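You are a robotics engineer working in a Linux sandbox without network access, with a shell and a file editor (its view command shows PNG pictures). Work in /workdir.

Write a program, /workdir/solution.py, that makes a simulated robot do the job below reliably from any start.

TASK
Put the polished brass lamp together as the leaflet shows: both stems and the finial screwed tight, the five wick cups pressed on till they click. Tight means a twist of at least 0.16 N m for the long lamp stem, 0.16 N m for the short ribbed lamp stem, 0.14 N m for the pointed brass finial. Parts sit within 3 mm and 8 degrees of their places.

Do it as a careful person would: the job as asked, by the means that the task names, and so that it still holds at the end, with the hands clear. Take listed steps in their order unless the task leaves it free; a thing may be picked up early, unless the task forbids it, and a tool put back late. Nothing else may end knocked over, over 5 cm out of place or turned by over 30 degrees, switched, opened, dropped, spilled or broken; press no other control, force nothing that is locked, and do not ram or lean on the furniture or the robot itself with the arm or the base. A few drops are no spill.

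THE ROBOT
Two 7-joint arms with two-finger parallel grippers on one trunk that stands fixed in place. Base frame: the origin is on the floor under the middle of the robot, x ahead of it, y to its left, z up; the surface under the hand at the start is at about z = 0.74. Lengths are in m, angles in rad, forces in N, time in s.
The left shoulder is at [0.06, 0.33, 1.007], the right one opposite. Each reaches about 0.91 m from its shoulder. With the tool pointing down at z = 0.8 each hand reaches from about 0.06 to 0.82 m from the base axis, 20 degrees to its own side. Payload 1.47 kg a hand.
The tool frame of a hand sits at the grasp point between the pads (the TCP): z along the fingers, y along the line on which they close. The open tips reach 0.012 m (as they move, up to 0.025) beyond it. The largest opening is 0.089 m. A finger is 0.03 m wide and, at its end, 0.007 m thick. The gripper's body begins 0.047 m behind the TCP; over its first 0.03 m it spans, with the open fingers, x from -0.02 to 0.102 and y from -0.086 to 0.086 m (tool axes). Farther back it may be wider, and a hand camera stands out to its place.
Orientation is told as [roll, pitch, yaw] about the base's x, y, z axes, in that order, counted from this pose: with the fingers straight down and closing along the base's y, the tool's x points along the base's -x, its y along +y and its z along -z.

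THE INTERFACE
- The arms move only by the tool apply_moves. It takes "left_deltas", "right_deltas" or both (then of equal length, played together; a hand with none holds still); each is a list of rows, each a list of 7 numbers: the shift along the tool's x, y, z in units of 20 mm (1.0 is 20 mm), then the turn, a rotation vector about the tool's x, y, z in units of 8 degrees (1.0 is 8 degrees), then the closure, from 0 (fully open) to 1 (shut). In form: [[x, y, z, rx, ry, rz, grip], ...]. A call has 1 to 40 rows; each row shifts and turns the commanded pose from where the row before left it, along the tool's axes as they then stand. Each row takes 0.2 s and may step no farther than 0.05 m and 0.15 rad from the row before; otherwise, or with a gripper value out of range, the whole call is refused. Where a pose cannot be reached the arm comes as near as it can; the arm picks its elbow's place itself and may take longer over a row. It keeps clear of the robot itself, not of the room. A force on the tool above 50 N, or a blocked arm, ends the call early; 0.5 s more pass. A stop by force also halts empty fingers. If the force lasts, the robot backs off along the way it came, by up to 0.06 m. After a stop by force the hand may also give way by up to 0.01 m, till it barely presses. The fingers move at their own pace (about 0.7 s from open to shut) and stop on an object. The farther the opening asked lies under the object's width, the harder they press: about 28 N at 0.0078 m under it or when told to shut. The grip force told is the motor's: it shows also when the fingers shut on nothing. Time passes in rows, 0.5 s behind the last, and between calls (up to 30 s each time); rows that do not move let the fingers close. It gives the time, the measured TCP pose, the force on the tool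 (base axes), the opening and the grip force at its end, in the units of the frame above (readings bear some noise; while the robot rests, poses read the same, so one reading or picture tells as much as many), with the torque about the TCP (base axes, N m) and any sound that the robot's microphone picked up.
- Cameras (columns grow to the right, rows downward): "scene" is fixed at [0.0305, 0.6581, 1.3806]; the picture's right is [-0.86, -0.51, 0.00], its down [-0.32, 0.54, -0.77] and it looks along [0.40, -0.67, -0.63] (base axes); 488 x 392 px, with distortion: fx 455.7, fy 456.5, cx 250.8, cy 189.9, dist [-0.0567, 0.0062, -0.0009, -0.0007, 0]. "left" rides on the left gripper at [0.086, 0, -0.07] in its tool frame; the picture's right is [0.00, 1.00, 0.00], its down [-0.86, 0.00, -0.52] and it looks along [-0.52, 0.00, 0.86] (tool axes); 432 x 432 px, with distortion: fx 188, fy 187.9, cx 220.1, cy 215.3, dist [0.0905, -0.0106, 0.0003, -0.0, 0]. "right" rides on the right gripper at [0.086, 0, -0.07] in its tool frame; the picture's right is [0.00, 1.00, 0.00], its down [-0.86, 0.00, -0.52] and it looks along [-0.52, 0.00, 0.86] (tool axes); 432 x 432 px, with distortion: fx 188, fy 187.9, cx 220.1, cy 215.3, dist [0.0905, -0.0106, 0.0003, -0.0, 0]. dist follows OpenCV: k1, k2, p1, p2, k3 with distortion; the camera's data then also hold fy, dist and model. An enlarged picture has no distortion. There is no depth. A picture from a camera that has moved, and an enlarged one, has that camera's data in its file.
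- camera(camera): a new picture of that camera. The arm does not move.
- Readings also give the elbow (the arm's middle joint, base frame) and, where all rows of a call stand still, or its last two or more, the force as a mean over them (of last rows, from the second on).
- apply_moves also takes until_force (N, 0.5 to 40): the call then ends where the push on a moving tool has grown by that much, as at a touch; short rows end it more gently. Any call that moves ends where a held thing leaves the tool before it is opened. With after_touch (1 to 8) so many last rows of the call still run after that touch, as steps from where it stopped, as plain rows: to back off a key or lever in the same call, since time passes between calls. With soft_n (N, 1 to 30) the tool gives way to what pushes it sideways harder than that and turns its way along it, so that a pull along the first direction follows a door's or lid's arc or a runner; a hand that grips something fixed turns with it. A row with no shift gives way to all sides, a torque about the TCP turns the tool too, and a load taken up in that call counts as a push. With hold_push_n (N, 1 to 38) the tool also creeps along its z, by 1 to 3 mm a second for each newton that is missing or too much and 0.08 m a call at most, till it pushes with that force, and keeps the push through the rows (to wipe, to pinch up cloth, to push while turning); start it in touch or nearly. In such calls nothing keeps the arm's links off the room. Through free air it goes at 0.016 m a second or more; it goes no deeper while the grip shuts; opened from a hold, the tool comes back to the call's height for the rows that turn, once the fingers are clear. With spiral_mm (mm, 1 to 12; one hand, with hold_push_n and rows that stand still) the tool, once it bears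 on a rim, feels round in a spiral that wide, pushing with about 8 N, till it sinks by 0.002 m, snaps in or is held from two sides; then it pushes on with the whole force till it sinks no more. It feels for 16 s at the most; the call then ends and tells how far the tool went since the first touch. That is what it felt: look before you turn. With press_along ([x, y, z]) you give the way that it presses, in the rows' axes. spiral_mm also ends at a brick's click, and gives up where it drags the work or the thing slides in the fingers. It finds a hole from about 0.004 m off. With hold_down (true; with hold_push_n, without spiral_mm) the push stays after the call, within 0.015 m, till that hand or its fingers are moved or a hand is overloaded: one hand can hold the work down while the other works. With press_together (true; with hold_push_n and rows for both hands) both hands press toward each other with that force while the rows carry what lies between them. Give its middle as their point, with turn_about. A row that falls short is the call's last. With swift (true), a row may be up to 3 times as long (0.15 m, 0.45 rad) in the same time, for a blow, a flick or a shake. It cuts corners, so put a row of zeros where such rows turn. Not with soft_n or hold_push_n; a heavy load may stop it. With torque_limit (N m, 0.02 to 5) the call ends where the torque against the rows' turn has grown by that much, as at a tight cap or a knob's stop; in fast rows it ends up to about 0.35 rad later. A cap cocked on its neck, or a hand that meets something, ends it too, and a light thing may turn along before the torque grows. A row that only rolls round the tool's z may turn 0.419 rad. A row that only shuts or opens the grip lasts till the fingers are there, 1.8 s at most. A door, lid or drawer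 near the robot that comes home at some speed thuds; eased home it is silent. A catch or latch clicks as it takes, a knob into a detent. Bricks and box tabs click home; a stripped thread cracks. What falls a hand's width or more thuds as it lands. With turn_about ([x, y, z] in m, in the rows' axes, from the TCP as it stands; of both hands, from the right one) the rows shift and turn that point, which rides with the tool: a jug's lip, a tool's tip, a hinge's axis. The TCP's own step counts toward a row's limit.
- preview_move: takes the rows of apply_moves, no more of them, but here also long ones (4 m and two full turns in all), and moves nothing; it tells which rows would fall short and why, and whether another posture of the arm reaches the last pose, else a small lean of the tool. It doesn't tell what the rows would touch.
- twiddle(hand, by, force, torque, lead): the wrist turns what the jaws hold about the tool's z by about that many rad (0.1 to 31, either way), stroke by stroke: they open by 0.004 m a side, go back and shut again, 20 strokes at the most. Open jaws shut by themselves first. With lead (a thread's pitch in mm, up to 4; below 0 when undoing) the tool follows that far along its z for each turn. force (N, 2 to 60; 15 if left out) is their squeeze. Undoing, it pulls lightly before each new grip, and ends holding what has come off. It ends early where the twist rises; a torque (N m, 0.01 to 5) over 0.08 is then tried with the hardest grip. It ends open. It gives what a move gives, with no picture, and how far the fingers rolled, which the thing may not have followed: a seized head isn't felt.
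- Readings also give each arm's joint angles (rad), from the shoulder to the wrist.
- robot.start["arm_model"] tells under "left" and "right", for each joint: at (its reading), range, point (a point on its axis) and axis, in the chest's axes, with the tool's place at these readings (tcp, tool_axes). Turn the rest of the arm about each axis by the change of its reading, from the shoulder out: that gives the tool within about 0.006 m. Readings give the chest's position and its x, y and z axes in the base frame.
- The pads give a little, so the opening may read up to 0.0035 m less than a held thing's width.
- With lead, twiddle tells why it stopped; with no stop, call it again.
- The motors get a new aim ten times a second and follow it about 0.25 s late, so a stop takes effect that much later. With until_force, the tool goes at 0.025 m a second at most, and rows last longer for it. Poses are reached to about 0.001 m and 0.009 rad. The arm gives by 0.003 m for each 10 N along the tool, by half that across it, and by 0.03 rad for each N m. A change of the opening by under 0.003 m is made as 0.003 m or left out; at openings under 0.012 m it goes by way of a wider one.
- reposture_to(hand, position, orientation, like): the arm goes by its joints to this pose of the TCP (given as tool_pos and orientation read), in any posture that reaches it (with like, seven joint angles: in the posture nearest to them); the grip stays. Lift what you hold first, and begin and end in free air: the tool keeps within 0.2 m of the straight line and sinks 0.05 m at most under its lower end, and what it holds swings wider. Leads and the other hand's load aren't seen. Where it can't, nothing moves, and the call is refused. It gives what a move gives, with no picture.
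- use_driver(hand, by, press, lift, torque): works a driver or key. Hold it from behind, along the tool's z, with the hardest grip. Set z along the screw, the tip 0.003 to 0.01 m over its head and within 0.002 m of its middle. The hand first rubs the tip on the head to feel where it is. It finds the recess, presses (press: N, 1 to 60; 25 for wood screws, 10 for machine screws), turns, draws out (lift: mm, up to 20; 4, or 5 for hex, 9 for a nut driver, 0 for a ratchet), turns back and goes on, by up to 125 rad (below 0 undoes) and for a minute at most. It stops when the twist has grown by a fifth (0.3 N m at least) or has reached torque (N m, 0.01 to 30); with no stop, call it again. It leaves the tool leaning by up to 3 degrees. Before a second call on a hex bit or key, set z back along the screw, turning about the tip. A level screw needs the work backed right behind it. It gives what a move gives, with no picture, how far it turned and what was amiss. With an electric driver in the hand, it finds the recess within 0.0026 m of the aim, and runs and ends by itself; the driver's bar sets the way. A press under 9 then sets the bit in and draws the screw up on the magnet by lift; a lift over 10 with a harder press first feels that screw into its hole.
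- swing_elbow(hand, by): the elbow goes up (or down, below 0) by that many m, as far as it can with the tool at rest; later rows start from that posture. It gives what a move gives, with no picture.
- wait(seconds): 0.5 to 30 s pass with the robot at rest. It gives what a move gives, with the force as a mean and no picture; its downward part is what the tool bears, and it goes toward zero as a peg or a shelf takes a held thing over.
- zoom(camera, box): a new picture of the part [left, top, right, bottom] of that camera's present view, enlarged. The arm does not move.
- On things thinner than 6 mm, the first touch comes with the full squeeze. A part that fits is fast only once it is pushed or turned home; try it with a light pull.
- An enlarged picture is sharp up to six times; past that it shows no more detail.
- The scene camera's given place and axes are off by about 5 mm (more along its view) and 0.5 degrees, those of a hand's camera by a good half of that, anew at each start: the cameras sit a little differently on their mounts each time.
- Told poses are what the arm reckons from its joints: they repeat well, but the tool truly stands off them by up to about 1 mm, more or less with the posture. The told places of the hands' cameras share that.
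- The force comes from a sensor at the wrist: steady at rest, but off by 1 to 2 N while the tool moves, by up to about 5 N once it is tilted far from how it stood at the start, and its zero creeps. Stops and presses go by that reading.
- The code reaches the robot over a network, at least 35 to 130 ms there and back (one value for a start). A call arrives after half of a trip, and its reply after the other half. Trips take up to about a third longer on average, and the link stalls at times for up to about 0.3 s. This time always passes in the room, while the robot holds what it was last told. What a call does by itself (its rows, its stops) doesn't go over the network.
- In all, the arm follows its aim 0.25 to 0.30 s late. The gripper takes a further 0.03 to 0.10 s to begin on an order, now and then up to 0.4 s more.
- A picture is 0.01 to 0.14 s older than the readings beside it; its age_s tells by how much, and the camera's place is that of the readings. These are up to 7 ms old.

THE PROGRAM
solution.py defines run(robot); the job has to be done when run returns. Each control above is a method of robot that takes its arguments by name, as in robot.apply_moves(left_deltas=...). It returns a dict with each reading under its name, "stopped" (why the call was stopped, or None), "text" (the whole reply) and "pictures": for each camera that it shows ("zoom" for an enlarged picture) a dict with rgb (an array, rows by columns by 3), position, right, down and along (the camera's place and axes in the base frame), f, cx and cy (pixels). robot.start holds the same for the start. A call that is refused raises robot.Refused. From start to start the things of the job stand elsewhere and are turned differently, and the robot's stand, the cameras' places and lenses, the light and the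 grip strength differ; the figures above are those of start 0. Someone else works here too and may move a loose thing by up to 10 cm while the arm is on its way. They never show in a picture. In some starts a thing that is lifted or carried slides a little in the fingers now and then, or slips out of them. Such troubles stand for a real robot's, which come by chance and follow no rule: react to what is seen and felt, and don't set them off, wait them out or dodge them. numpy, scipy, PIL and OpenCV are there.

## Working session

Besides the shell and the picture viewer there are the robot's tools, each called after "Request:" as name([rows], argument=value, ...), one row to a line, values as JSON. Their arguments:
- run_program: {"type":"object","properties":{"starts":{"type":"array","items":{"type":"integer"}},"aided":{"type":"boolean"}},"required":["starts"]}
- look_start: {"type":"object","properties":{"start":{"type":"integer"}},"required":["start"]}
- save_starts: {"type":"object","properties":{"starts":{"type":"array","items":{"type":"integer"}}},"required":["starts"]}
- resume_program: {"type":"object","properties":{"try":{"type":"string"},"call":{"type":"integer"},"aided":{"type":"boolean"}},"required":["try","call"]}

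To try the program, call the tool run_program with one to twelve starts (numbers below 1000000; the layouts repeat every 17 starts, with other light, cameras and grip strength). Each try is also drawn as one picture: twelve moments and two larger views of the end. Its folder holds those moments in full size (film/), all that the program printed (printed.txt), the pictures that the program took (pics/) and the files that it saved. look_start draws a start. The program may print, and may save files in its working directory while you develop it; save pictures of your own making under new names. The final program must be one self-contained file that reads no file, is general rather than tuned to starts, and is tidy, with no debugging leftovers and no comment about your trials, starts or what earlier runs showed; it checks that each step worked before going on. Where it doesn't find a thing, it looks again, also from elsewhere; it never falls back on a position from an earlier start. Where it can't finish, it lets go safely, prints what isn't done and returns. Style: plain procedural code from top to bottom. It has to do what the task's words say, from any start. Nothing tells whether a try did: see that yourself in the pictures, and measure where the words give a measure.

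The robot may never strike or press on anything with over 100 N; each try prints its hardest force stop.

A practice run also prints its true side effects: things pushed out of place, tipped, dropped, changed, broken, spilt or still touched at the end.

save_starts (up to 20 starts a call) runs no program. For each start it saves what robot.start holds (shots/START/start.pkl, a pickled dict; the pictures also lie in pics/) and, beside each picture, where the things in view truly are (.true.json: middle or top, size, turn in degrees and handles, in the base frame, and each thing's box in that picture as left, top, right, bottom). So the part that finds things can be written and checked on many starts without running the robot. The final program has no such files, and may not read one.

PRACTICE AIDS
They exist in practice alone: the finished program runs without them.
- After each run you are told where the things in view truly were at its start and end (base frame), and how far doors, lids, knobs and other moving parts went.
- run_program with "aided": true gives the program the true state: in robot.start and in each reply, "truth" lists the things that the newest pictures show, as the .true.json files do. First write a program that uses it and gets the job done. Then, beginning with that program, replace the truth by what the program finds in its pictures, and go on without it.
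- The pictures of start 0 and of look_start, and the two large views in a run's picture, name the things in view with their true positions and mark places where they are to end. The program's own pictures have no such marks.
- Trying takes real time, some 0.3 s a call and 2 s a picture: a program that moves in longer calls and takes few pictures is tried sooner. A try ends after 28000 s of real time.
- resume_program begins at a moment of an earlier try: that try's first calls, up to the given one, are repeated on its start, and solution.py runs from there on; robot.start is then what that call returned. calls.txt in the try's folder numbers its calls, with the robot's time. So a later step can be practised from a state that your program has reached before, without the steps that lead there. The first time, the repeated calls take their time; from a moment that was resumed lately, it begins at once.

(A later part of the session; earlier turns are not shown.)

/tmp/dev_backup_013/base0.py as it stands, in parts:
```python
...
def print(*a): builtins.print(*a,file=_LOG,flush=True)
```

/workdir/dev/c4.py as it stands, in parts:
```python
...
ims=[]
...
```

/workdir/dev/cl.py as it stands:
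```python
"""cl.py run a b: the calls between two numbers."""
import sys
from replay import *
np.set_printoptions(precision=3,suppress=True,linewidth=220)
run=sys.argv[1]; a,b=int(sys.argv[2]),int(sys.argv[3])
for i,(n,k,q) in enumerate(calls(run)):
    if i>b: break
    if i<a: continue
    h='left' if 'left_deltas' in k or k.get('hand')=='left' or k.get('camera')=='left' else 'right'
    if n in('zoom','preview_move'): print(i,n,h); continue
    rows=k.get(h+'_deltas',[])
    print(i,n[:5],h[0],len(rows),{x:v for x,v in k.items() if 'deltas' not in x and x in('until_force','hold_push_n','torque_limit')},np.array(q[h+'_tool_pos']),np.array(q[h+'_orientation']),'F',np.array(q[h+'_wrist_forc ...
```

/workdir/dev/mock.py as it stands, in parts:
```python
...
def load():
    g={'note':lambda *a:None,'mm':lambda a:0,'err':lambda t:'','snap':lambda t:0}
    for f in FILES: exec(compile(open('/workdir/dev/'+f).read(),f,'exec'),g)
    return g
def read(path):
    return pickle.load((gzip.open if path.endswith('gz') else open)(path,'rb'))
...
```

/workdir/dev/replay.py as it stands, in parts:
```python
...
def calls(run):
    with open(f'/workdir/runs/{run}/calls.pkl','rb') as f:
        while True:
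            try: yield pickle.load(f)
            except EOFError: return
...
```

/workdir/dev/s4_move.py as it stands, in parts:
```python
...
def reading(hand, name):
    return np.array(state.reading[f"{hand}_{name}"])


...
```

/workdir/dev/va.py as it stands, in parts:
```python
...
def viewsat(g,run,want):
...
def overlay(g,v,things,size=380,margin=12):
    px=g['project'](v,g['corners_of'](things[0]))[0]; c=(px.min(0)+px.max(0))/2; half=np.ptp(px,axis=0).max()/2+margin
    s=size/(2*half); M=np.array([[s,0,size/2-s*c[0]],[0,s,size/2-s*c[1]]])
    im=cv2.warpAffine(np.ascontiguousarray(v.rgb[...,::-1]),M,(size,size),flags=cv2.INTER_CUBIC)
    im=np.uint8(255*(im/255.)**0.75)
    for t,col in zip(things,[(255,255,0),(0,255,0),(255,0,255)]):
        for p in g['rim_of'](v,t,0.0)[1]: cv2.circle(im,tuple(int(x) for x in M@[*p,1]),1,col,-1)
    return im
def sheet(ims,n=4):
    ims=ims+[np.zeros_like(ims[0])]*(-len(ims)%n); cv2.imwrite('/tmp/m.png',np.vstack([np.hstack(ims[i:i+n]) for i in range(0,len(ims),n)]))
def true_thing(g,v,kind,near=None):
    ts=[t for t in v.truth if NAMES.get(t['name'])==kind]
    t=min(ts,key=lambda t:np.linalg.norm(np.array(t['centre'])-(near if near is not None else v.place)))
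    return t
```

```bash
cd /workdir/dev; W=220 ./lg 016_start47 812 1033 'reposture'; python3 cl.py 016_start47 815 847 | cut -c1-200
```

```text
1003/813 load [0.1 -0.1 2.5] ax [0 0] m 0.538 0.01 abs 0 ERR[-0.2 -0.5 -3.5] t0/0 was ERR[-0.1 -0.6 -1] t0/0
1003/813 load [-1 -0.1 5.1] ax [0.017 0] m 0.545 0.009 abs 0 ERR[0.1 -1.4 -6.1] t1/0 was ERR[-0.1 -0.6 -1] t0/0
1003/814 lamp [-0.9 1.1] yaw -0.04 m 0.806 0.2 abs 0.018 ERR[-0.3 0.5 -0.5] t0/0
1010/819 lowered 4.1 of 8 [0.7 -0.3] [1.1 0 -0.5]
1027/820 spiral -1.1 [-2.5 -3.5] None (the right tool went since the first touch: [-0.0042, -0.0039, -0.0014])
1028/821 lowered again -0.8 [1.7 -0.4 2.1]
1034/826 rim [0.3 0.4 17.2] False
1052/840 press [3.5 1.7 15.9] [-0.3 -2.3 14.6]  0.018
1060/846 RETRY the cup slipped out of the fingers
1070/865 lamp [-9.3 -4.1] yaw -0.127 m 0.909 0.556 abs 0.001 ERR[0.3 0.4 0.2] t0/0
1070/865 stock () missing (cup)
1105/916 stock () missing (cup)
1144/969 stock ((cup, [0.259 -0.252 0.778], 69, False, 1)) missing (cup)
1173/1003 stock ((cup, [0.379 -0.448 0.752], 0, True, 0.947)) missing (cup)
1173/1003 PICK right cup [0.263 -0.005 0.764] t 0
1179/1009 close [-0 -0.5 0] ax 0 m 0.827 0.064 abs 0 ERR[-0.7 -0.1 -1.1] t0/0
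1189/1016 gripped 36  [0.1 0.5 -0.5] [0.7 -0.7 2.5]
1189/1017 absence 0 ERR[-0.4 -0.1 -1.1] t0/0
1197/1025 load [0.1 0 1.6] ax [0 0] m 0.429 0.009 abs 0 ERR[-0.2 0 -2.9] t0/1 was ERR[-0.2 -0 -1.3] t0/1
1197/1025 load [-2.4 0.1 4.6] ax [0.049 0.001] m 0.571 0.006 abs 0 ERR[0.3 -1.7 -5.9] t3/1 was ERR[-0.2 -0 -1.3] t0/1
1197/1026 lamp [-0.8 1] yaw 0.036 m 0.753 0.183 abs 0.028 ERR[-0.5 1.5 -0.7] t0/0
1203/1031 lowered 14.9 of 8 [0.6 0.3] [1.3 -0.1 1.4]
1221/1032 spiral 14.6 [-5.2 -0.2] None (the right tool went since the first touch: [-0.0052, -0.0005, -0.0001])
1222/1033 lowered again 15.1 [1.6 -0.8 1.7]
1222/1033 PUT cup False
815 apply r 1 {'until_force': 5} [ 0.406 -0.038  0.972] [ 0.002  0.002 -1.307] F [ 0.8  0.4 -0.1] T [-0.09  0.12 -0.02] w 0.0356  
816 apply r 1 {} [ 0.407 -0.037  0.973] [ 0.002  0.003 -1.307] F [ 0.9  0.5 -0.2] T [-0.1   0.12 -0.01] w 0.0356  
817 apply r 1 {} [ 0.406 -0.038  0.973] [ 0.002  0.002 -1.309] F [1.  0.6 0. ] T [-0.11  0.13 -0.01] w 0.0356  
818 apply r 1 {} [ 0.406 -0.038  0.973] [ 0.002  0.003 -1.307] F [ 1.1  0.7 -0.2] T [-0.12  0.15 -0.01] w 0.0356  
819 apply r 7 {'until_force': 5} [ 0.407 -0.038  0.964] [ 0.002  0.002 -1.307] F [ 1.1  0.  -0.5] T [-0.04  0.11 -0.02] w 0.0356 stopped in row 6 (right hand): the force on the tool changed by as much
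820 apply r 2 {'hold_push_n': 9} [ 0.404 -0.041  0.959] [ 0.009 -0.002 -1.323] F [ 4.9 -3.7  8.5] T [-0.22  0.07 -0.03] w 0.0344  
821 apply r 2 {'until_force': 5} [ 0.404 -0.041  0.959] [ 0.005  0.    -1.324] F [ 1.7 -0.4  2.1] T [-0.09  0.23 -0.02] w 0.0344 stopped in row 2 (right hand): the force on the tool changed by as much
822 apply r 1 {} [ 0.404 -0.041  0.958] [ 0.005  0.    -1.324] F [1.2 0.2 0. ] T [-0.04  0.16 -0.03] w 0.0472  
823 apply r 3 {} [ 0.404 -0.041  0.98 ] [ 0.005  0.    -1.324] F [ 1.4  0.2 -0.2] T [-0.05  0.2  -0.02] w 0.0472  
824 apply r 1 {} [ 0.404 -0.041  0.98 ] [ 0.005  0.    -1.324] F [ 1.3  0.1 -0.2] T [-0.03  0.17 -0.02] w 0.0224  
825 apply r 1 {} [ 0.404 -0.04   0.981] [ 0.005  0.    -1.324] F [1.1 0.1 0.3] T [-0.04  0.14 -0.02] w 0.0224  
826 apply r 8 {'until_force': 4} [ 0.405 -0.04   0.976] [ 0.005  0.    -1.324] F [1.  0.3 1.2] T [-0.09  0.16 -0.03] w 0.0224 stopped in row 6 (right hand): the force on the tool changed by as much as
827 apply r 2 {} [ 0.405 -0.04   0.976] [ 0.007  0.    -1.325] F [0.6 0.2 3.5] T [-0.1   0.17 -0.03] w 0.0224  
828 apply r 2 {} [ 0.405 -0.04   0.976] [ 0.009  0.    -1.325] F [0.5 0.6 6.3] T [-0.12  0.16 -0.03] w 0.0224  
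829 apply r 2 {} [ 0.405 -0.04   0.976] [ 0.011  0.    -1.325] F [-0.1 -0.1  9.5] T [-0.15  0.22 -0.03] w 0.0224  
830 apply r 2 {} [ 0.405 -0.04   0.976] [ 0.011  0.    -1.325] F [-0.3 -0.7 11.1] T [-0.15  0.26 -0.03] w 0.0224  
831 apply r 2 {} [ 0.406 -0.04   0.976] [ 0.012  0.    -1.325] F [-0.7 -0.3 14. ] T [-0.19  0.23 -0.03] w 0.0224  
832 apply r 2 {} [ 0.406 -0.039  0.975] [ 0.015  0.    -1.326] F [-0.2 -1.5 16.8] T [-0.24  0.24 -0.02] w 0.0224  
833 apply r 2 {} [ 0.406 -0.039  0.975] [ 0.017  0.    -1.326] F [-0.4 -2.  19.8] T [-0.24  0.26 -0.03] w 0.0228  
834 apply r 2 {} [ 0.407 -0.04   0.974] [ 0.023 -0.002 -1.327] F [ 0.3 -2.9 21.8] T [-0.2   0.18 -0.03] w 0.0212  
835 apply r 2 {} [ 0.407 -0.039  0.976] [ 0.026 -0.007 -1.319] F [ 1.2 -0.5  2.8] T [-0.04  0.1  -0.01] w 0.0224 stopped in row 2 (right hand): the held thing left the tool; the commanded pose is now 
836 apply r 2 {} [ 0.407 -0.039  0.976] [ 0.028 -0.005 -1.319] F [ 1.  -0.3  6.3] T [-0.05  0.2  -0.01] w 0.0224  
837 apply r 2 {} [ 0.408 -0.039  0.976] [ 0.03  -0.005 -1.319] F [ 0.5 -0.3  7.7] T [-0.09  0.2  -0.01] w 0.0224  
838 apply r 2 {} [ 0.408 -0.038  0.976] [ 0.03  -0.005 -1.319] F [-0.2 -1.  10.8] T [-0.14  0.27 -0.02] w 0.0228  
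839 apply r 2 {} [ 0.408 -0.039  0.975] [ 0.033 -0.005 -1.323] F [-0.1 -1.5 13.9] T [-0.16  0.25 -0.03] w 0.0228  
840 apply r 2 {} [ 0.408 -0.039  0.975] [ 0.035 -0.007 -1.323] F [ 0.8 -2.2 14.9] T [-0.26  0.35 -0.02] w 0.0176  
841 apply r 2 {} [ 0.404 -0.041  0.976] [ 0.     0.003 -1.321] F [2.2 1.2 3.3] T [-0.04  0.05 -0.01] w 0.022  
842 apply r 1 {} [ 0.403 -0.042  0.974] [-0.007 -0.002 -1.321] F [1.  0.1 0.1] T [-0.04  0.14 -0.02] w 0.0472  
843 apply r 1 {'until_force': 4} [ 0.404 -0.041  0.973] [ 0.002  0.003 -1.321] F [1.2 0.3 0.7] T [-0.05  0.12 -0.01] w 0.0472 stopped in row 1 (right hand): the force on the tool changed by as much as
844 apply r 1 {} [ 0.404 -0.042  0.976] [ 0.     0.    -1.323] F [ 1.2 -0.1  1.3] T [-0.03  0.12 -0.01] w 0.0 stopped in row 1 (right hand): the held thing left the tool; the commanded pose is now the
845 apply r 2 {} [ 0.404 -0.042  0.977] [ 0.     0.    -1.323] F [ 0.9 -0.5 -0.1] T [ 0.06  0.12 -0.01] w 0.0  
846 apply r 1 {} [ 0.404 -0.042  0.977] [ 0.     0.    -1.323] F [ 1.1  0.  -0.1] T [-0.02  0.15 -0.01] w 0.0488  
847 preview_move right
```

```bash
cd /workdir/dev; cat > c10.py <<'E'
from replay import *
import glob,os,sys
for run in sorted(os.path.basename(p) for p in glob.glob('/workdir/runs/'+sys.argv[1])):
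    L=open(f'/workdir/runs/{run}/dev.txt').read().split('\n'); ev=[]
    for l in L:
        w=l.split()
        if len(w)>1 and w[1]=='gripped': g=w[0]
        if len(w)>1 and w[1]=='PICK': pk=l
        if 'RETRY' in l and 'slipped' in l: ev.append((int(g.split('/')[1]),int(w[0].split('/')[1]),w[3],'S' if ' s ' in pk else ''))
    if not ev: continue
    Q={}
    for i,(n,k,q) in enumerate(calls(run)):
        if n=='apply_moves': Q[i]=('left' if 'left_deltas' in k else 'right',{a:b for a,b in q.items() if a!='pictures'},k)
        if i>ev[-1][1]: break
    for a,b,kind,s in ev:
        h,q0,_=Q[a]; _,q1,k=Q[b-1]; d=np.array(q1[h+'_tool_pos'])-q0[h+'_tool_pos']
        print(run[2:],kind+s,'dt %.0f'%(q1['clock']-q0['clock']),'calls',b-a,'d',d.round(2),'z %.2f'%q1[h+'_tool_pos'][2],(q1['stopped'] or '')[:70])
E
python3 c10.py '01[456]_*'
```

```text
Traceback (most recent call last):
  File "/workdir/dev/c10.py", line 16, in <module>
    h,q0,_=Q[a]; _,q1,k=Q[b-1]; d=np.array(q1[h+'_tool_pos'])-q0[h+'_tool_pos']
                        ~^^^^^
KeyError: 188
```

```bash
cd /workdir/dev; for s in 56 57; do grep -B4 -A3 "cup is not where" ../runs/016_start$s/dev.txt | grep -v "load\|reposture" | cut -c1-170; echo ======; done
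```

```text
1074/847 PUT cup True
1084/854 PICK left cup [0.301 -0.225 0.764] t 0.001
1092/860 close [-2 -0.5 0] ax 0 m 0.368 0.021 abs 0.002 ERR[-0.9 -0.2 -0.9] t0/0
1092/860 RETRY the cup is not where it was
1108/882 stock ((cup, [0.301 -0.224 0.764], 0, True, 0.979), (cup, [0.404 0.015 0.756], 95, False, 0.768)) missing ()
1108/882 PICK left cup [0.301 -0.224 0.764] t 0
1123/891 close [-1.4 -1.1 0] ax 0 m 0.364 0.018 abs 0.003 ERR[-0.8 -0.2 -0.7] t0/0
1123/891 RETRY the cup is not where it was
1142/914 stock ((cup, [0.301 -0.224 0.764], 0, True, 0.931), (cup, [0.404 0.016 0.757], 95, False, 0.778)) missing ()
1142/914 PICK left cup [0.301 -0.224 0.764] t 0
1157/923 close [-1.7 -0.9 0] ax 0.001 m 0.483 0.021 abs 0.003 ERR[-0.6 -0 -0.7] t0/0
1157/923 RETRY the cup is not where it was
1174/946 stock ((cup, [0.301 -0.224 0.764], 0, True, 0.967), (cup, [0.404 0.016 0.757], 96, False, 0.904)) missing ()
1174/946 PICK left cup [0.301 -0.224 0.764] t 0
1189/955 close [-1.8 -0.8 0] ax 0.001 m 0.542 0.02 abs 0.002 ERR[-0.6 0.1 -0.7] t0/0
1189/955 RETRY the cup is not where it was
1206/977 stock ((cup, [0.301 -0.225 0.764], 4, False, 0.964), (cup, [0.404 0.015 0.757], 95, False, 0.768)) missing (finial)
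1244/1027 lamp [-15.7 -1.5] yaw -0.372 m 0.888 1.93 abs 0.002 ERR[0.6 -0.2 -1.1] t0/0
1244/1027 stock ((finial, [0.459 -0.172 0.768], 0, True, 0.861)) missing ()
======
1051/903 press [1 -1 12.5] [-3.5 -1.4 28.6] snap 0.018
1052/904 PUT cup True
1061/910 PICK right cup [0.48 -0.148 0.765] t 0
1069/916 close [-1.4 0.2 0] ax 0 m 0.65 0.02 abs 0.001 ERR[-1.2 -0.4 -0.4] t0/0
1069/916 RETRY the cup is not where it was
1079/935 stock () missing (cup)
1106/984 stock ((cup, [0.479 -0.147 0.765], 0, True, 0.937)) missing ()
1115/988 PICK right cup [0.479 -0.147 0.765] t 0
1122/994 close [-0.7 0 0] ax 0.001 m 0.667 0.024 abs 0.006 ERR[-1.5 -0.1 -0.4] t0/0
1122/994 RETRY the cup is not where it was
1131/1013 stock ((cup, [0.479 -0.148 0.764], 10, False, 0.939)) missing ()
1131/1013 PICK right cup [0.479 -0.148 0.764] t 0.183
1137/1019 close [0.5 1.7 -0] ax 0.037 m 0.441 0.022 abs 0.03 ERR[-0.3 0.3 -1] t9/0
1137/1019 RETRY the cup is not where it was
1146/1038 stock ((cup, [0.48 -0.148 0.767], 12, False, 0.872)) missing ()
1146/1038 PICK right cup [0.48 -0.148 0.767] t 0.216
1152/1044 close [-0.6 -1.5 0] ax 0.026 m 0.784 0.044 abs 0.017 ERR[-0.5 -2.2 1.6] t13/0
======
```

```bash
cd /workdir/dev; sed -i 's/h,q0,_=Q\[a\]; _,q1,k=Q\[b-1\]/h,q0,_=Q[max(x for x in Q if x<=a)]; _,q1,k=Q[max(x for x in Q if x<b)]/' c10.py; python3 c10.py '01[456]_*'; grep -B2 "is not where" ../runs/016_start5[48]/dev.txt | cut -c1-170;  cat > c11.py <<'E'
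from va import *
g=load(); ims=[]
for run,cs in (('016_start56',[860,923]),('016_start57',[916]),('016_start57',[1019])):
    vs=viewsat(g,run,cs)
    for c,v in vs.items():
        h=v.hand; t=true_thing(g,v,'cup',np.array(v.reading[h+'_tool_pos'])-[0,0,0.1])
        th=g['new_thing']('cup',np.array(t['centre'])-[0,0,0.013],np.eye(3))
        f=g['fit'](th,[v],g['LEVEL'],0.0002); print(c,f.match,f.seen)
        ims.append(overlay(g,v,[f],margin=25))
        v.rgb=np.array([[60,60,60],[255,200,0],[255,0,255]],np.uint8)[v.label]; ims.append(overlay(g,v,[f],margin=25))
sheet(ims)
E
python3 c11.py
```

```text
4_start25 longS dt 3 calls 7 d [ 0.02 -0.02  0.09] z 0.87 
4_start25 shortS dt 3 calls 6 d [-0.01  0.04  0.08] z 0.86 
4_start28 longS dt 3 calls 6 d [-0.03  0.    0.08] z 0.87 
4_start29 bead dt 1 calls 3 d [ 0.   -0.    0.02] z 0.80 
5_start32 ringS dt 3 calls 4 d [ 0.02 -0.    0.09] z 0.88 stopped in row 4 (left hand): the held thing left the tool; the comman
5_start44 ring dt 4 calls 6 d [ 0.04 -0.1   0.09] z 0.88 stopped in row 5 (left hand): the held thing left the tool; the comman
5_start45 bowl dt 6 calls 7 d [0.03 0.12 0.2 ] z 0.99 stopped in row 5 (right hand): the held thing left the tool; the comma
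6_start47 finialS dt 3 calls 4 d [-0.02  0.04  0.08] z 0.86 stopped in row 4 (right hand): the held thing left the tool; the comma
6_start47 long dt 2 calls 3 d [0.   0.   0.02] z 0.86 stopped in row 3 (left hand): the held thing left the tool; the comman
6_start47 cup dt 65 calls 42 d [-0.05  0.23  0.19] z 0.98 
6_start47 cup dt 2 calls 4 d [-0.    0.    0.02] z 0.81 stopped in row 1 (left hand): the held thing left the tool; the comman
6_start53 cup dt 6 calls 6 d [0.03 0.17 0.09] z 0.87 stopped in row 13 (right hand): the held thing left the tool; the comm
6_start56 ring dt 3 calls 4 d [0.   0.   0.09] z 0.88 stopped in row 4 (left hand): the held thing left the tool; the comman
6_start57 bead dt 3 calls 4 d [ 0.   -0.    0.09] z 0.87 stopped in row 4 (left hand): the held thing left the tool; the comman
6_start57 bead dt 2 calls 3 d [-0.    0.    0.02] z 0.80 stopped in row 3 (left hand): the held thing left the tool; the comman
6_start57 bead dt 2 calls 3 d [-0.    0.    0.02] z 0.80 stopped in row 4 (left hand): the held thing left the tool; the comman
6_start57 cup dt 2 calls 4 d [-0.   -0.    0.08] z 0.86 stopped in row 4 (right hand): the held thing left the tool; the comma
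6_start58 shortS dt 6 calls 7 d [ 0.03 -0.19  0.08] z 0.87 stopped in row 12 (right hand): the held thing left the tool; the comm
6_start58 cup dt 3 calls 4 d [-0.    0.    0.09] z 0.88 stopped in row 4 (right hand): the held thing left the tool; the comma
../runs/016_start54/dev.txt-830/661 PICK right cup [0.455 -0.221 0.764] t 0
../runs/016_start54/dev.txt-836/667 close [-1.6 -0.9 0] ax 0 m 0.575 0.034 abs 0.001 ERR[0.5 -0.6 -1] t0/0
../runs/016_start54/dev.txt:836/667 RETRY the cup is not where it was
--
../runs/016_start58/dev.txt-1114/976 PICK right cup [0.577 -0.412 0.753] t 0
../runs/016_start58/dev.txt-1122/983 close [-0.6 0.5 -0] ax 0 m 0.75 0.022 abs 0.002 ERR[-0.8 0.4 -0.2] t0/0
../runs/016_start58/dev.txt:1122/983 RETRY the cup is not where it was
860 0.275 0.0165
923 0.3055555555555556 0.0165
916 0.5 0.024
1019 0.8285714285714286 0.043500000000000004
```

View /tmp/m.png

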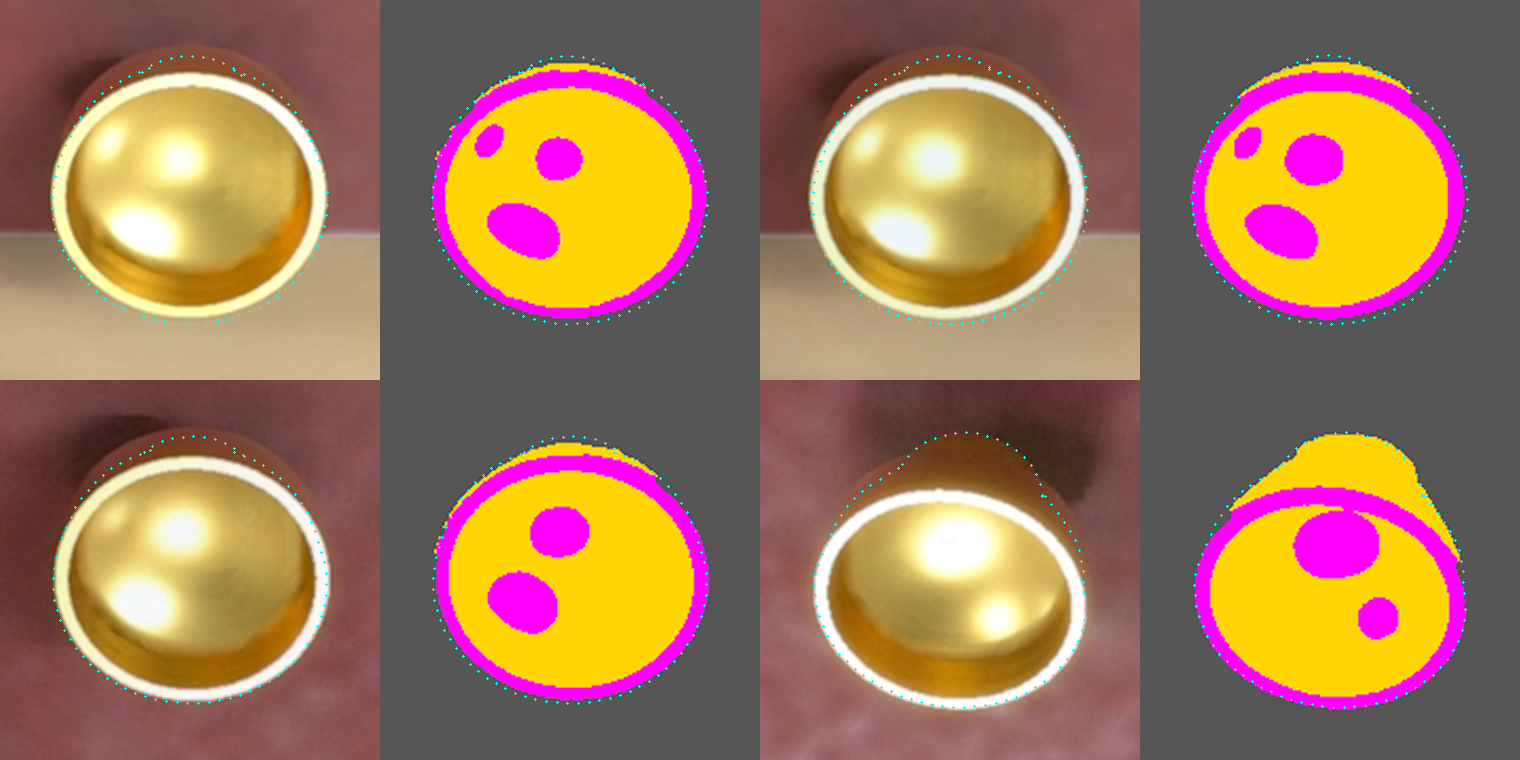

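```bash
cd /workdir/dev; wc -l s*.py dev_tail.py; cat s1_base.py
```

```text
  184 s1_base.py
  213 s2_see.py
  192 s3_find.py
  402 s4_move.py
  190 s5_look.py
  355 s6_work.py
  440 s7_lamp.py
   28 slide.py
   59 dev_tail.py
 2063 total
"""Assemble the brass oil lamp.

The hand cameras find the parts by fitting their outlines. Parts that lie are stood up first;
then each one is taken from above and put on the lamp in the order of the leaflet.
Lengths are in metres, but the outlines of the parts are given in millimetres.
"""
from contextlib import suppress
from itertools import islice
from types import SimpleNamespace as Record

import cv2
import numpy as np
from scipy import ndimage
from scipy.optimize import least_squares
from scipy.spatial import cKDTree

HANDS = ("left", "right")
SIDE = {"left": 1, "right": -1}
UP = np.array([0.0, 0.0, 1.0])
FINGERS_DOWN = np.diag([-1.0, 1.0, -1.0])
FIFTH = 2 * np.pi / 5

# Outlines as (height, radius).
OUTLINES = {
    "foot": [(0, 67.8), (4, 68.3), (4, 62), (9, 60), (20, 42), (31, 22), (36, 16), (40, 19.5), (46, 16), (46, 4.8),
             (92, 4.8), (94, 3.9)],
    "dish": [(0, 48), (4, 56), (10, 64.2), (10, 12), (20, 12)],
    "bead": [(0, 10.2), (2.3, 13.3), (5, 15), (10, 15.9), (15, 15.1), (17.7, 13.3), (20, 10.2)],
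    "long": [(0, 15.6), (3.2, 15.6), (19.7, 8.5), (23.5, 9.2), (28.1, 14.4), (48.3, 14.6), (55.4, 8.5), (62.4, 9.2),
             (66.3, 13.6), (70, 13.9), (70, 4.9), (114, 4.9), (122, 3.9)],
    "ring": [(0, 12.8), (24, 12.8)],
    "short": [(0, 15.7), (3.5, 15.4), (14.8, 9.6), (17.5, 13.6), (37.5, 13.6), (40.3, 10.6), (44, 12.8), (44, 4.9),
              (66, 4.9), (74, 3.9)],
    "cup": [(0, 10.9), (1.8, 10.9), (7.2, 8.2), (12.6, 14.8), (19.2, 17.5), (26, 18.1)],
    "bowl": [(0, 24), (6, 32), (13, 38.3), (13, 12), (22, 12)],
    "finial": [(0, 12), (2.2, 12), (13.2, 9), (17.2, 13.3), (30.2, 13.3), (46, 4), (56, 1.1)],
}
PEG_OUTLINE = [(1, 2), (3.3, 3.2), (10.5, 3.2), (14, 9), (16, 9), (16, 4), (22, 4), (23.3, 2.8)]
PEG_RADIUS = 0.056
ARM_RADIUS, ARM_HEIGHT = 3.2, 3.3
LIP = [(37.5, -8, 13), (37.5, 8, 13), (43, -2.5, 13), (43, 2.5, 13), (30, 0, 5)]
COUNTS = {"foot": 1, "dish": 1, "bead": 2, "long": 1, "ring": 1, "short": 1, "cup": 5, "bowl": 1, "finial": 1}
# The tilt at which a part rests when it lies on its side.
LYING_TILT = {"long": 1.6, "short": 1.6, "finial": 1.55, "cup": 1.15, "bead": 1.57}

TABLE_HEIGHT = 0.74
BOARD_THICKNESS = 0.012
MAP_CORNER = np.array([0.0, -0.7])
MAP_CELL = 0.002
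MAP_SIZE = (500, 700)
LINK_RADIUS = 0.055

BACKGROUND, BRASS, UNKNOWN = 0, 1, 2

state = Record()


class Retry(Exception):
    """Something is not as it was thought to be: look again near the place, then try anew."""

    def __init__(self, reason, place=None):
        super().__init__(reason)
        self.place = place


class Stuck(Exception):
    """The job cannot be finished."""


# ---------------------------------------------------------------- geometry

def rot(vector):
    return cv2.Rodrigues(np.asarray(vector, float))[0]


def rotvec(matrix):
    return cv2.Rodrigues(matrix)[0].ravel()


def norm(vector):
    return float(np.linalg.norm(vector))


def heading(angle):
    return np.array([np.cos(angle), np.sin(angle), 0.0])


def wrap(angle, period=2 * np.pi):
    return (angle + period / 2) % period - period / 2


def tilt_of(thing):
    return float(np.arccos(np.clip(thing.R[2, 2], -1, 1)))


def yaw_of(thing):
    return float(np.arctan2(thing.R[1, 0], thing.R[0, 0]))


def circle(height, radius, count):
    angles = np.arange(count) * 2 * np.pi / count
    return np.stack([radius * np.cos(angles), radius * np.sin(angles), np.full(count, height)], 1) / 1000


def revolve(outline):
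    """The convex pieces of a turned body, and points that cover its skin."""
    outline = np.array(outline, float)
    runs = [[outline[0]]]
    for before, here, after in zip(outline, outline[1:], [*outline[2:], None]):
        runs[-1].append(here)
        if after is not None:
            a, b = here - before, after - here
            if a[0] * b[1] - a[1] * b[0] > 0:
                runs.append([here])
    pieces = [np.vstack([circle(z, r, int(10 * np.sqrt(r))) for z, r in run]) for run in runs]
    closed = np.vstack([[outline[0, 0], 0], outline, [outline[-1, 0], 0]])
    skin = [circle(z, r, int(4.5 * r) + 1) for a, b in zip(closed, closed[1:])
            for z, r in np.linspace(a, b, int(norm(b - a) / 1.4) + 2)[1:]]
    return pieces, np.vstack(skin)


def make_shape(pieces, skin):
    points = np.vstack(pieces)
    return Record(pieces=pieces, points=points, ends=np.cumsum([0] + [len(p) for p in pieces]), skin=skin,
                  middle=np.array([0, 0, points[:, 2].max() / 2]))


def part_shape(kind):
    pieces, skin = revolve(OUTLINES[kind])
    extras = []
    if kind == "ring":
        extras = [(revolve(PEG_OUTLINE), np.eye(3), [PEG_RADIUS, 0, 0]),
                  (revolve([(0, ARM_RADIUS), (PEG_RADIUS * 1000, ARM_RADIUS)]), rot([0, np.pi / 2, 0]),
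                   [0, 0, ARM_HEIGHT / 1000])]
    if kind == "bowl":
        lip = np.array(LIP) / 1000
        extras = [(([lip], np.vstack([np.linspace(a, b, 8) for a in lip for b in lip])), np.eye(3), [0, 0, 0])]
    for k in range(5):
        turn = rot(UP * k * FIFTH)
        for (more_pieces, more_skin), R, p in extras:
            pieces += [(piece @ R.T + p) @ turn.T for piece in more_pieces]
            skin = np.vstack([skin, (more_skin @ R.T + p) @ turn.T])
    return make_shape(pieces, skin)


SHAPES = {kind: part_shape(kind) for kind in OUTLINES}


def new_thing(kind, p, R):
    """A part with the middle of its base at p and its axis along the last column of R."""
    return Record(kind=kind, shape=state.shapes[kind], p=np.array(p, float), R=R, level=False)


def copy_of(thing, **changes):
    return Record(**{**vars(thing), **changes})


def middle_of(thing):
    return thing.p + thing.R @ thing.shape.middle


def corners_of(thing):
    return thing.shape.points @ thing.R.T + thing.p


def to_cells(points):
    cells = np.round((np.asarray(points)[..., :2] - MAP_CORNER) / MAP_CELL).astype(int)
    return np.clip(cells[..., 0], 0, MAP_SIZE[0] - 1), np.clip(cells[..., 1], 0, MAP_SIZE[1] - 1)


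def cell_points(height):
    i, j = np.indices(MAP_SIZE)
    return np.stack([MAP_CORNER[0] + i * MAP_CELL, MAP_CORNER[1] + j * MAP_CELL, np.full(MAP_SIZE, height)], -1)


def box_corners(x, y, z):
    return np.array([(a, b, c) for a in x for b in y for c in z], float)


def tip_reach(width):
    """How far the finger tips stand beyond the TCP at this opening."""
    return float(np.interp(width, [0.032, 0.06, 0.089], [0.025, 0.021, 0.012]))
```

```bash
cd /workdir/dev; cat s2_see.py
```

```text
# ---------------------------------------------------------------- pictures

CAMERA_PLACE = np.array([0.086, 0.0, -0.07])
CAMERA_AXES = np.array([[0.0, 1.0, 0.0], [-0.856, 0.0, -0.517], [-0.517, 0.0, 0.856]])
WOOD_COLOUR = np.array([0.22, 0.33])
BRASS_YELLOW = 0.58


def colours(rgb):
    """Redness and yellowness of each pixel; neither depends on how bright the light is."""
    soft = cv2.GaussianBlur(rgb.astype(np.float32), (0, 0), 0.8) + 6
    return np.log(soft[..., 0] / soft[..., 1]), np.log(soft[..., 1] / soft[..., 2]), soft


def colour_cast(rgb):
    """How far the table right beside the felt board is off the colour of wood; None if too little of it shows."""
    red, yellow, soft = colours(rgb)
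    felt = largest_patch((red - yellow > 0.35) & (soft[..., 0] > 40))
    if felt.sum() < 10000:
        return None
    board = cv2.fillConvexPoly(np.zeros(felt.shape, np.uint8), cv2.convexHull(cv2.findNonZero(np.uint8(felt))), 1)
    distance = cv2.distanceTransform(1 - board, cv2.DIST_L2, 5)
    wood = (distance > 8) & (distance < 36) & (soft[..., 1] > 50) & (red - yellow < 0.2)
    return np.array([np.median(red[wood]), np.median(yellow[wood])]) - WOOD_COLOUR if wood.sum() > 3000 else None


def make_view(hand, picture, width):
    """Sorts the pixels of an undistorted picture into brass, background and unknown."""
    view = Record(hand=hand, told_place=np.array(picture["position"]), f=picture["f"],
                  told_axes=np.array([picture["right"], picture["down"], picture["along"]]),
                  lens=np.array([[picture["f"], 0, picture["cx"]], [0, picture["f"], picture["cy"]], [0, 0, 1]]))
    aim_view(view)
    red, yellow, soft = colours(picture["rgb"])
    cast = np.median(state.casts[hand] or [(0, 0)], axis=0)
    red, yellow = red - cast[0], yellow - cast[1]
    brass = (yellow > BRASS_YELLOW) & (soft[..., 0] > 28)
    view.blue = np.uint8(np.minimum(soft[..., 2], 255))
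    view.cue = np.int16(16 * (soft[..., 1] - np.exp(BRASS_YELLOW + cast[1]) * soft[..., 2]))
    view.dark = soft[..., 0] < 45
    view.felt = (red > 0.36) & (yellow < 0.2) & (soft[..., 0] > 40)
    view.wood = (abs(red - WOOD_COLOUR[0]) < 0.1) & (abs(yellow - WOOD_COLOUR[1]) < 0.12) & (soft[..., 0] > 60)
    patches, count = ndimage.label(~brass & (soft[..., 1] > 195) & (red < 0.13))
    rim = ndimage.grey_dilation(patches, size=9) * (patches == 0)
    on_brass = np.bincount(rim[brass], minlength=count + 1) > 0.3 * np.bincount(rim.ravel(), minlength=count + 1)
    whole = cv2.morphologyEx(np.uint8(brass | (on_brass[patches] & (patches > 0))), cv2.MORPH_CLOSE,
                             cv2.getStructuringElement(cv2.MORPH_ELLIPSE, (7, 7)))
    view.glare = ndimage.binary_fill_holes(whole) & ~brass & ~view.felt
    view.label = brass.astype(np.uint8)
    view.hidden = picture["rgb"].max(2) == 0
    view.hidden = cv2.morphologyEx(view.hidden.astype(np.uint8), cv2.MORPH_OPEN, np.ones((9, 9), np.uint8))
    view.hidden = cv2.dilate(view.hidden, np.ones((5, 5), np.uint8))
    tip = tip_reach(width)
    boxes = [box_corners((-0.03, 0.02), (-0.1, 0.1), (-0.07, -0.043))]
    for side in (-1, 1):
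        boxes.append(box_corners((-0.018, 0.018), side * (width / 2 + np.array([-0.001, 0.016])), (-0.03, tip + 0.003)))
        boxes.append(box_corners((-0.018, 0.018), side * (width / 2 + np.array([-0.012, 0.045])), (-0.05, tip - 0.04)))
    for box in boxes:
        seen = (box - CAMERA_PLACE) @ CAMERA_AXES.T @ view.lens.T
        cv2.fillConvexPoly(view.hidden, cv2.convexHull(np.int32(seen[:, :2] / seen[:, 2:])), 1)
    view.hidden = view.hidden > 0
    view.label[view.glare | view.hidden] = UNKNOWN
    return view


def aim_view(view):
    """Corrects the told pose of the camera by what is known of its mount."""
    mount = state.mount[view.hand]
    view.place = view.told_place + mount[:3] @ view.told_axes
    view.axes = rot(mount[3:]).T @ view.told_axes
    view.matrix = view.lens @ view.axes


def stitch(tiles, f):
    """Joins enlarged pictures from one camera pose into one wide picture."""
    cx, cy, size = 1.05 * f, 1.05 * f, (int(2.1 * f), int(1.45 * f))
    canvas = np.zeros((size[1], size[0], 3), np.uint8)
    for tile in tiles:
        scale = f / tile["f"]
        warp = np.array([[scale, 0, cx - scale * tile["cx"]], [0, scale, cy - scale * tile["cy"]]])
        part = cv2.warpAffine(tile["rgb"], warp, size, borderMode=cv2.BORDER_REPLICATE)
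        inside = cv2.warpAffine(np.ones(tile["rgb"].shape[:2], np.uint8), warp, size, flags=cv2.INTER_NEAREST)
        fresh = (inside > 0) | ((cv2.dilate(inside, np.ones((9, 9), np.uint8)) > 0) & (canvas.max(2) == 0))
        canvas[fresh] = part[fresh]
    return {**tiles[0], "rgb": canvas, "f": f, "cx": cx, "cy": cy}


def project(view, points):
    seen = (points - view.place) @ view.matrix.T
    depth = np.maximum(seen[..., 2], 0.01)
    return seen[..., :2] / depth[..., None], depth


def sample(image, pixels, outside, smooth=False):
    return cv2.remap(image, pixels.astype(np.float32), None, cv2.INTER_LINEAR if smooth else cv2.INTER_NEAREST,
                     borderMode=cv2.BORDER_CONSTANT, borderValue=outside)


def in_sight(view, point):
    pixel, depth = project(view, point)
    column, row = np.round(pixel).astype(int)
    rows, columns = view.label.shape
    return 0 <= column < columns and 0 <= row < rows and depth > 0.03 and not view.hidden[row, column]


# ---------------------------------------------------------------- fitting outlines

def draw(view, thing, shift=0.0):
    """The silhouette of a thing: its mask, the mask's corner in the picture, and the corners of its pieces."""
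    points = corners_of(thing) + shift
    pixels = project(view, points)[0]
    size = np.array(view.label.shape[::-1])
    corner = np.clip(pixels.min(0) - 4, 0, size - 1).astype(int)
    far = np.clip(pixels.max(0) + 5, corner + 1, size).astype(int)
    mask = np.zeros((far - corner)[::-1], np.uint8)
    fine = np.int32((pixels - corner) * 16)
    hulls = []
    for start, end in zip(thing.shape.ends, thing.shape.ends[1:]):
        hulls.append(start + cv2.convexHull(fine[start:end], returnPoints=False).ravel())
        cv2.fillConvexPoly(mask, fine[hulls[-1]], 1, shift=4)
    return mask, corner, points, pixels, hulls


def window(image, mask, corner):
    return image[corner[1]:corner[1] + mask.shape[0], corner[0]:corner[0] + mask.shape[1]]


def rim_of(view, thing, shift):
    """Evenly spaced points on the edge of a silhouette, with their pixels and outward directions."""
    mask, corner, points, pixels, hulls = draw(view, thing, shift)
    first = np.concatenate(hulls)
    second = np.concatenate([np.append(hull[1:], hull[0]) for hull in hulls])
    along = pixels[second] - pixels[first]
    length = np.hypot(along[:, 0], along[:, 1]) + 1e-9
    total = np.cumsum(length)
    marks = np.arange(0, total[-1], 0.0015 * view.f / project(view, middle_of(thing))[1])
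    k = np.searchsorted(total, marks)
    share = (1 - (total[k] - marks) / length[k])[:, None]
    points = points[first[k]] * (1 - share) + points[second[k]] * share
    pixels, depth = project(view, points)
    outward = along[k, ::-1] * [1, -1] / length[k, None]
    free = sample(mask, (pixels + 2 * outward - corner)[None], 1)[0] == 0
    return points[free], pixels[free], outward[free], depth[free]


def find_edges(view, pixels, outward, reach):
    """How many pixels outward of each rim point the brass ends; NaN where no edge is within reach."""
    steps = np.arange(-reach - 1, reach + 2)
    label = sample(view.label, pixels[:, None] + steps[:, None] * outward[:, None], UNKNOWN)
    inner, outer = label == BRASS, label == BACKGROUND
    edge = inner[:, :-3] & inner[:, 1:-2] & outer[:, 2:-1] & outer[:, 3:]
    places = steps[1:-2] + 0.5
    offset = places[np.where(edge, abs(places), 1e3).argmin(1)]
    near = offset[:, None] + np.arange(-2.5, 3)
    cue = sample(view.cue, pixels[:, None] + near[..., None] * outward[:, None], 0, smooth=True) / 16
    level = np.clip((cue - cue[:, -1:]) / np.maximum(cue[:, :1] - cue[:, -1:], 1), 0, 1)
    offset = offset - 3 + level.sum(1)
    centre = slice(reach - 1, reach + 4)
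    judged = (label[:, centre] != UNKNOWN).all(1) & ~inner[:, reach + 1:reach + 5].all(1)
    blue = sample(view.blue, pixels[:, None] + (offset[:, None] + np.arange(0, 8))[..., None] * outward[:, None], 0)
    glaring = blue[:, :4].max(1) > 1.15 * blue[:, 5:].max(1) + 10.0
    return np.where(edge.any(1) & ~glaring, offset, np.nan), judged & ~glaring


def fit(thing, views, spread, slack=0.0006, reach=0.006, frame=np.eye(3)):
    """Moves a copy of the thing until its outline meets the edges of the brass in all views.

    spread tells how far it may shift along and turn about the axes of frame; slack, how far each
    camera may stand off its pose. The copy tells the share of its rim that was met (match), the
    length of that rim (seen) and where each view alone would put its middle (sightings).
    """
    start, thing = thing, copy_of(thing)
    views = [view for view in views if in_sight(view, middle_of(thing))] or views
    extra = np.zeros((len(views), 3))
    stiffness = np.diag(1 / np.concatenate([spread, np.tile([slack, slack, 0.0002], len(views))]))
    stiffness[:3, :3] = stiffness[:3, :3] @ frame.T
    stiffness[3:6, 3:6] = stiffness[3:6, 3:6] @ frame.T
    for reach in np.geomspace(reach, 0.0015, 5 + int(reach / 0.0015)):
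        middle = middle_of(thing)
        rows = [stiffness]
        gaps = [-stiffness @ np.concatenate([middle - middle_of(start), rotvec(thing.R @ start.R.T), extra.ravel()])]
        met, judged_count, weights = 0, 0, np.zeros(len(views))
        for k, view in enumerate(views):
            shift = extra[k, :2] @ view.axes[:2]
            points, pixels, outward, depth = rim_of(view, thing, shift)
            if len(points) == 0:
                continue
            offset, judged = find_edges(view, pixels, outward, int(reach * view.f / depth.mean()) + 3)
            normal = outward @ view.matrix[:2] - (outward * pixels).sum(1)[:, None] * view.matrix[2]
            scale = np.linalg.norm(normal, axis=1)
            normal /= scale[:, None]
            gap = offset * depth / scale - extra[k, 2]
            found = np.isfinite(gap)
            close = found & (abs(np.nan_to_num(gap)) < 0.0004 + 0.5 * depth / scale)
            met, judged_count, weights[k] = met + close.sum(), judged_count + (judged | close).sum(), close.sum()
            block = np.zeros((found.sum(), len(stiffness)))
            block[:, :3] = normal[found]
            block[:, 3:6] = np.cross(points[found] - shift - middle, normal[found])
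            block[:, 6 + 3 * k:8 + 3 * k] = normal[found] @ view.axes[:2].T
            block[:, 8 + 3 * k] = 1
            weight = 1 / np.sqrt(1 + (gap[found] / (0.3 * reach)) ** 2) / 0.0006
            rows.append(block * weight[:, None])
            gaps.append(gap[found] * weight)
        rows, gaps = np.vstack(rows), np.concatenate(gaps)
        step = np.linalg.solve(rows.T @ rows, rows.T @ gaps)
        thing.R = rot(step[3:6]) @ thing.R
        thing.p = middle + step[:3] - thing.R @ thing.shape.middle
        extra += step[6:].reshape(-1, 3)
    thing.match, thing.seen = met / max(judged_count, 1), met * 0.0015
    thing.sightings = [Record(view=view, shift=more[:2] @ view.axes[:2], growth=more[2], weight=weight)
                       for view, more, weight in zip(views, extra, weights)]
    return thing
```

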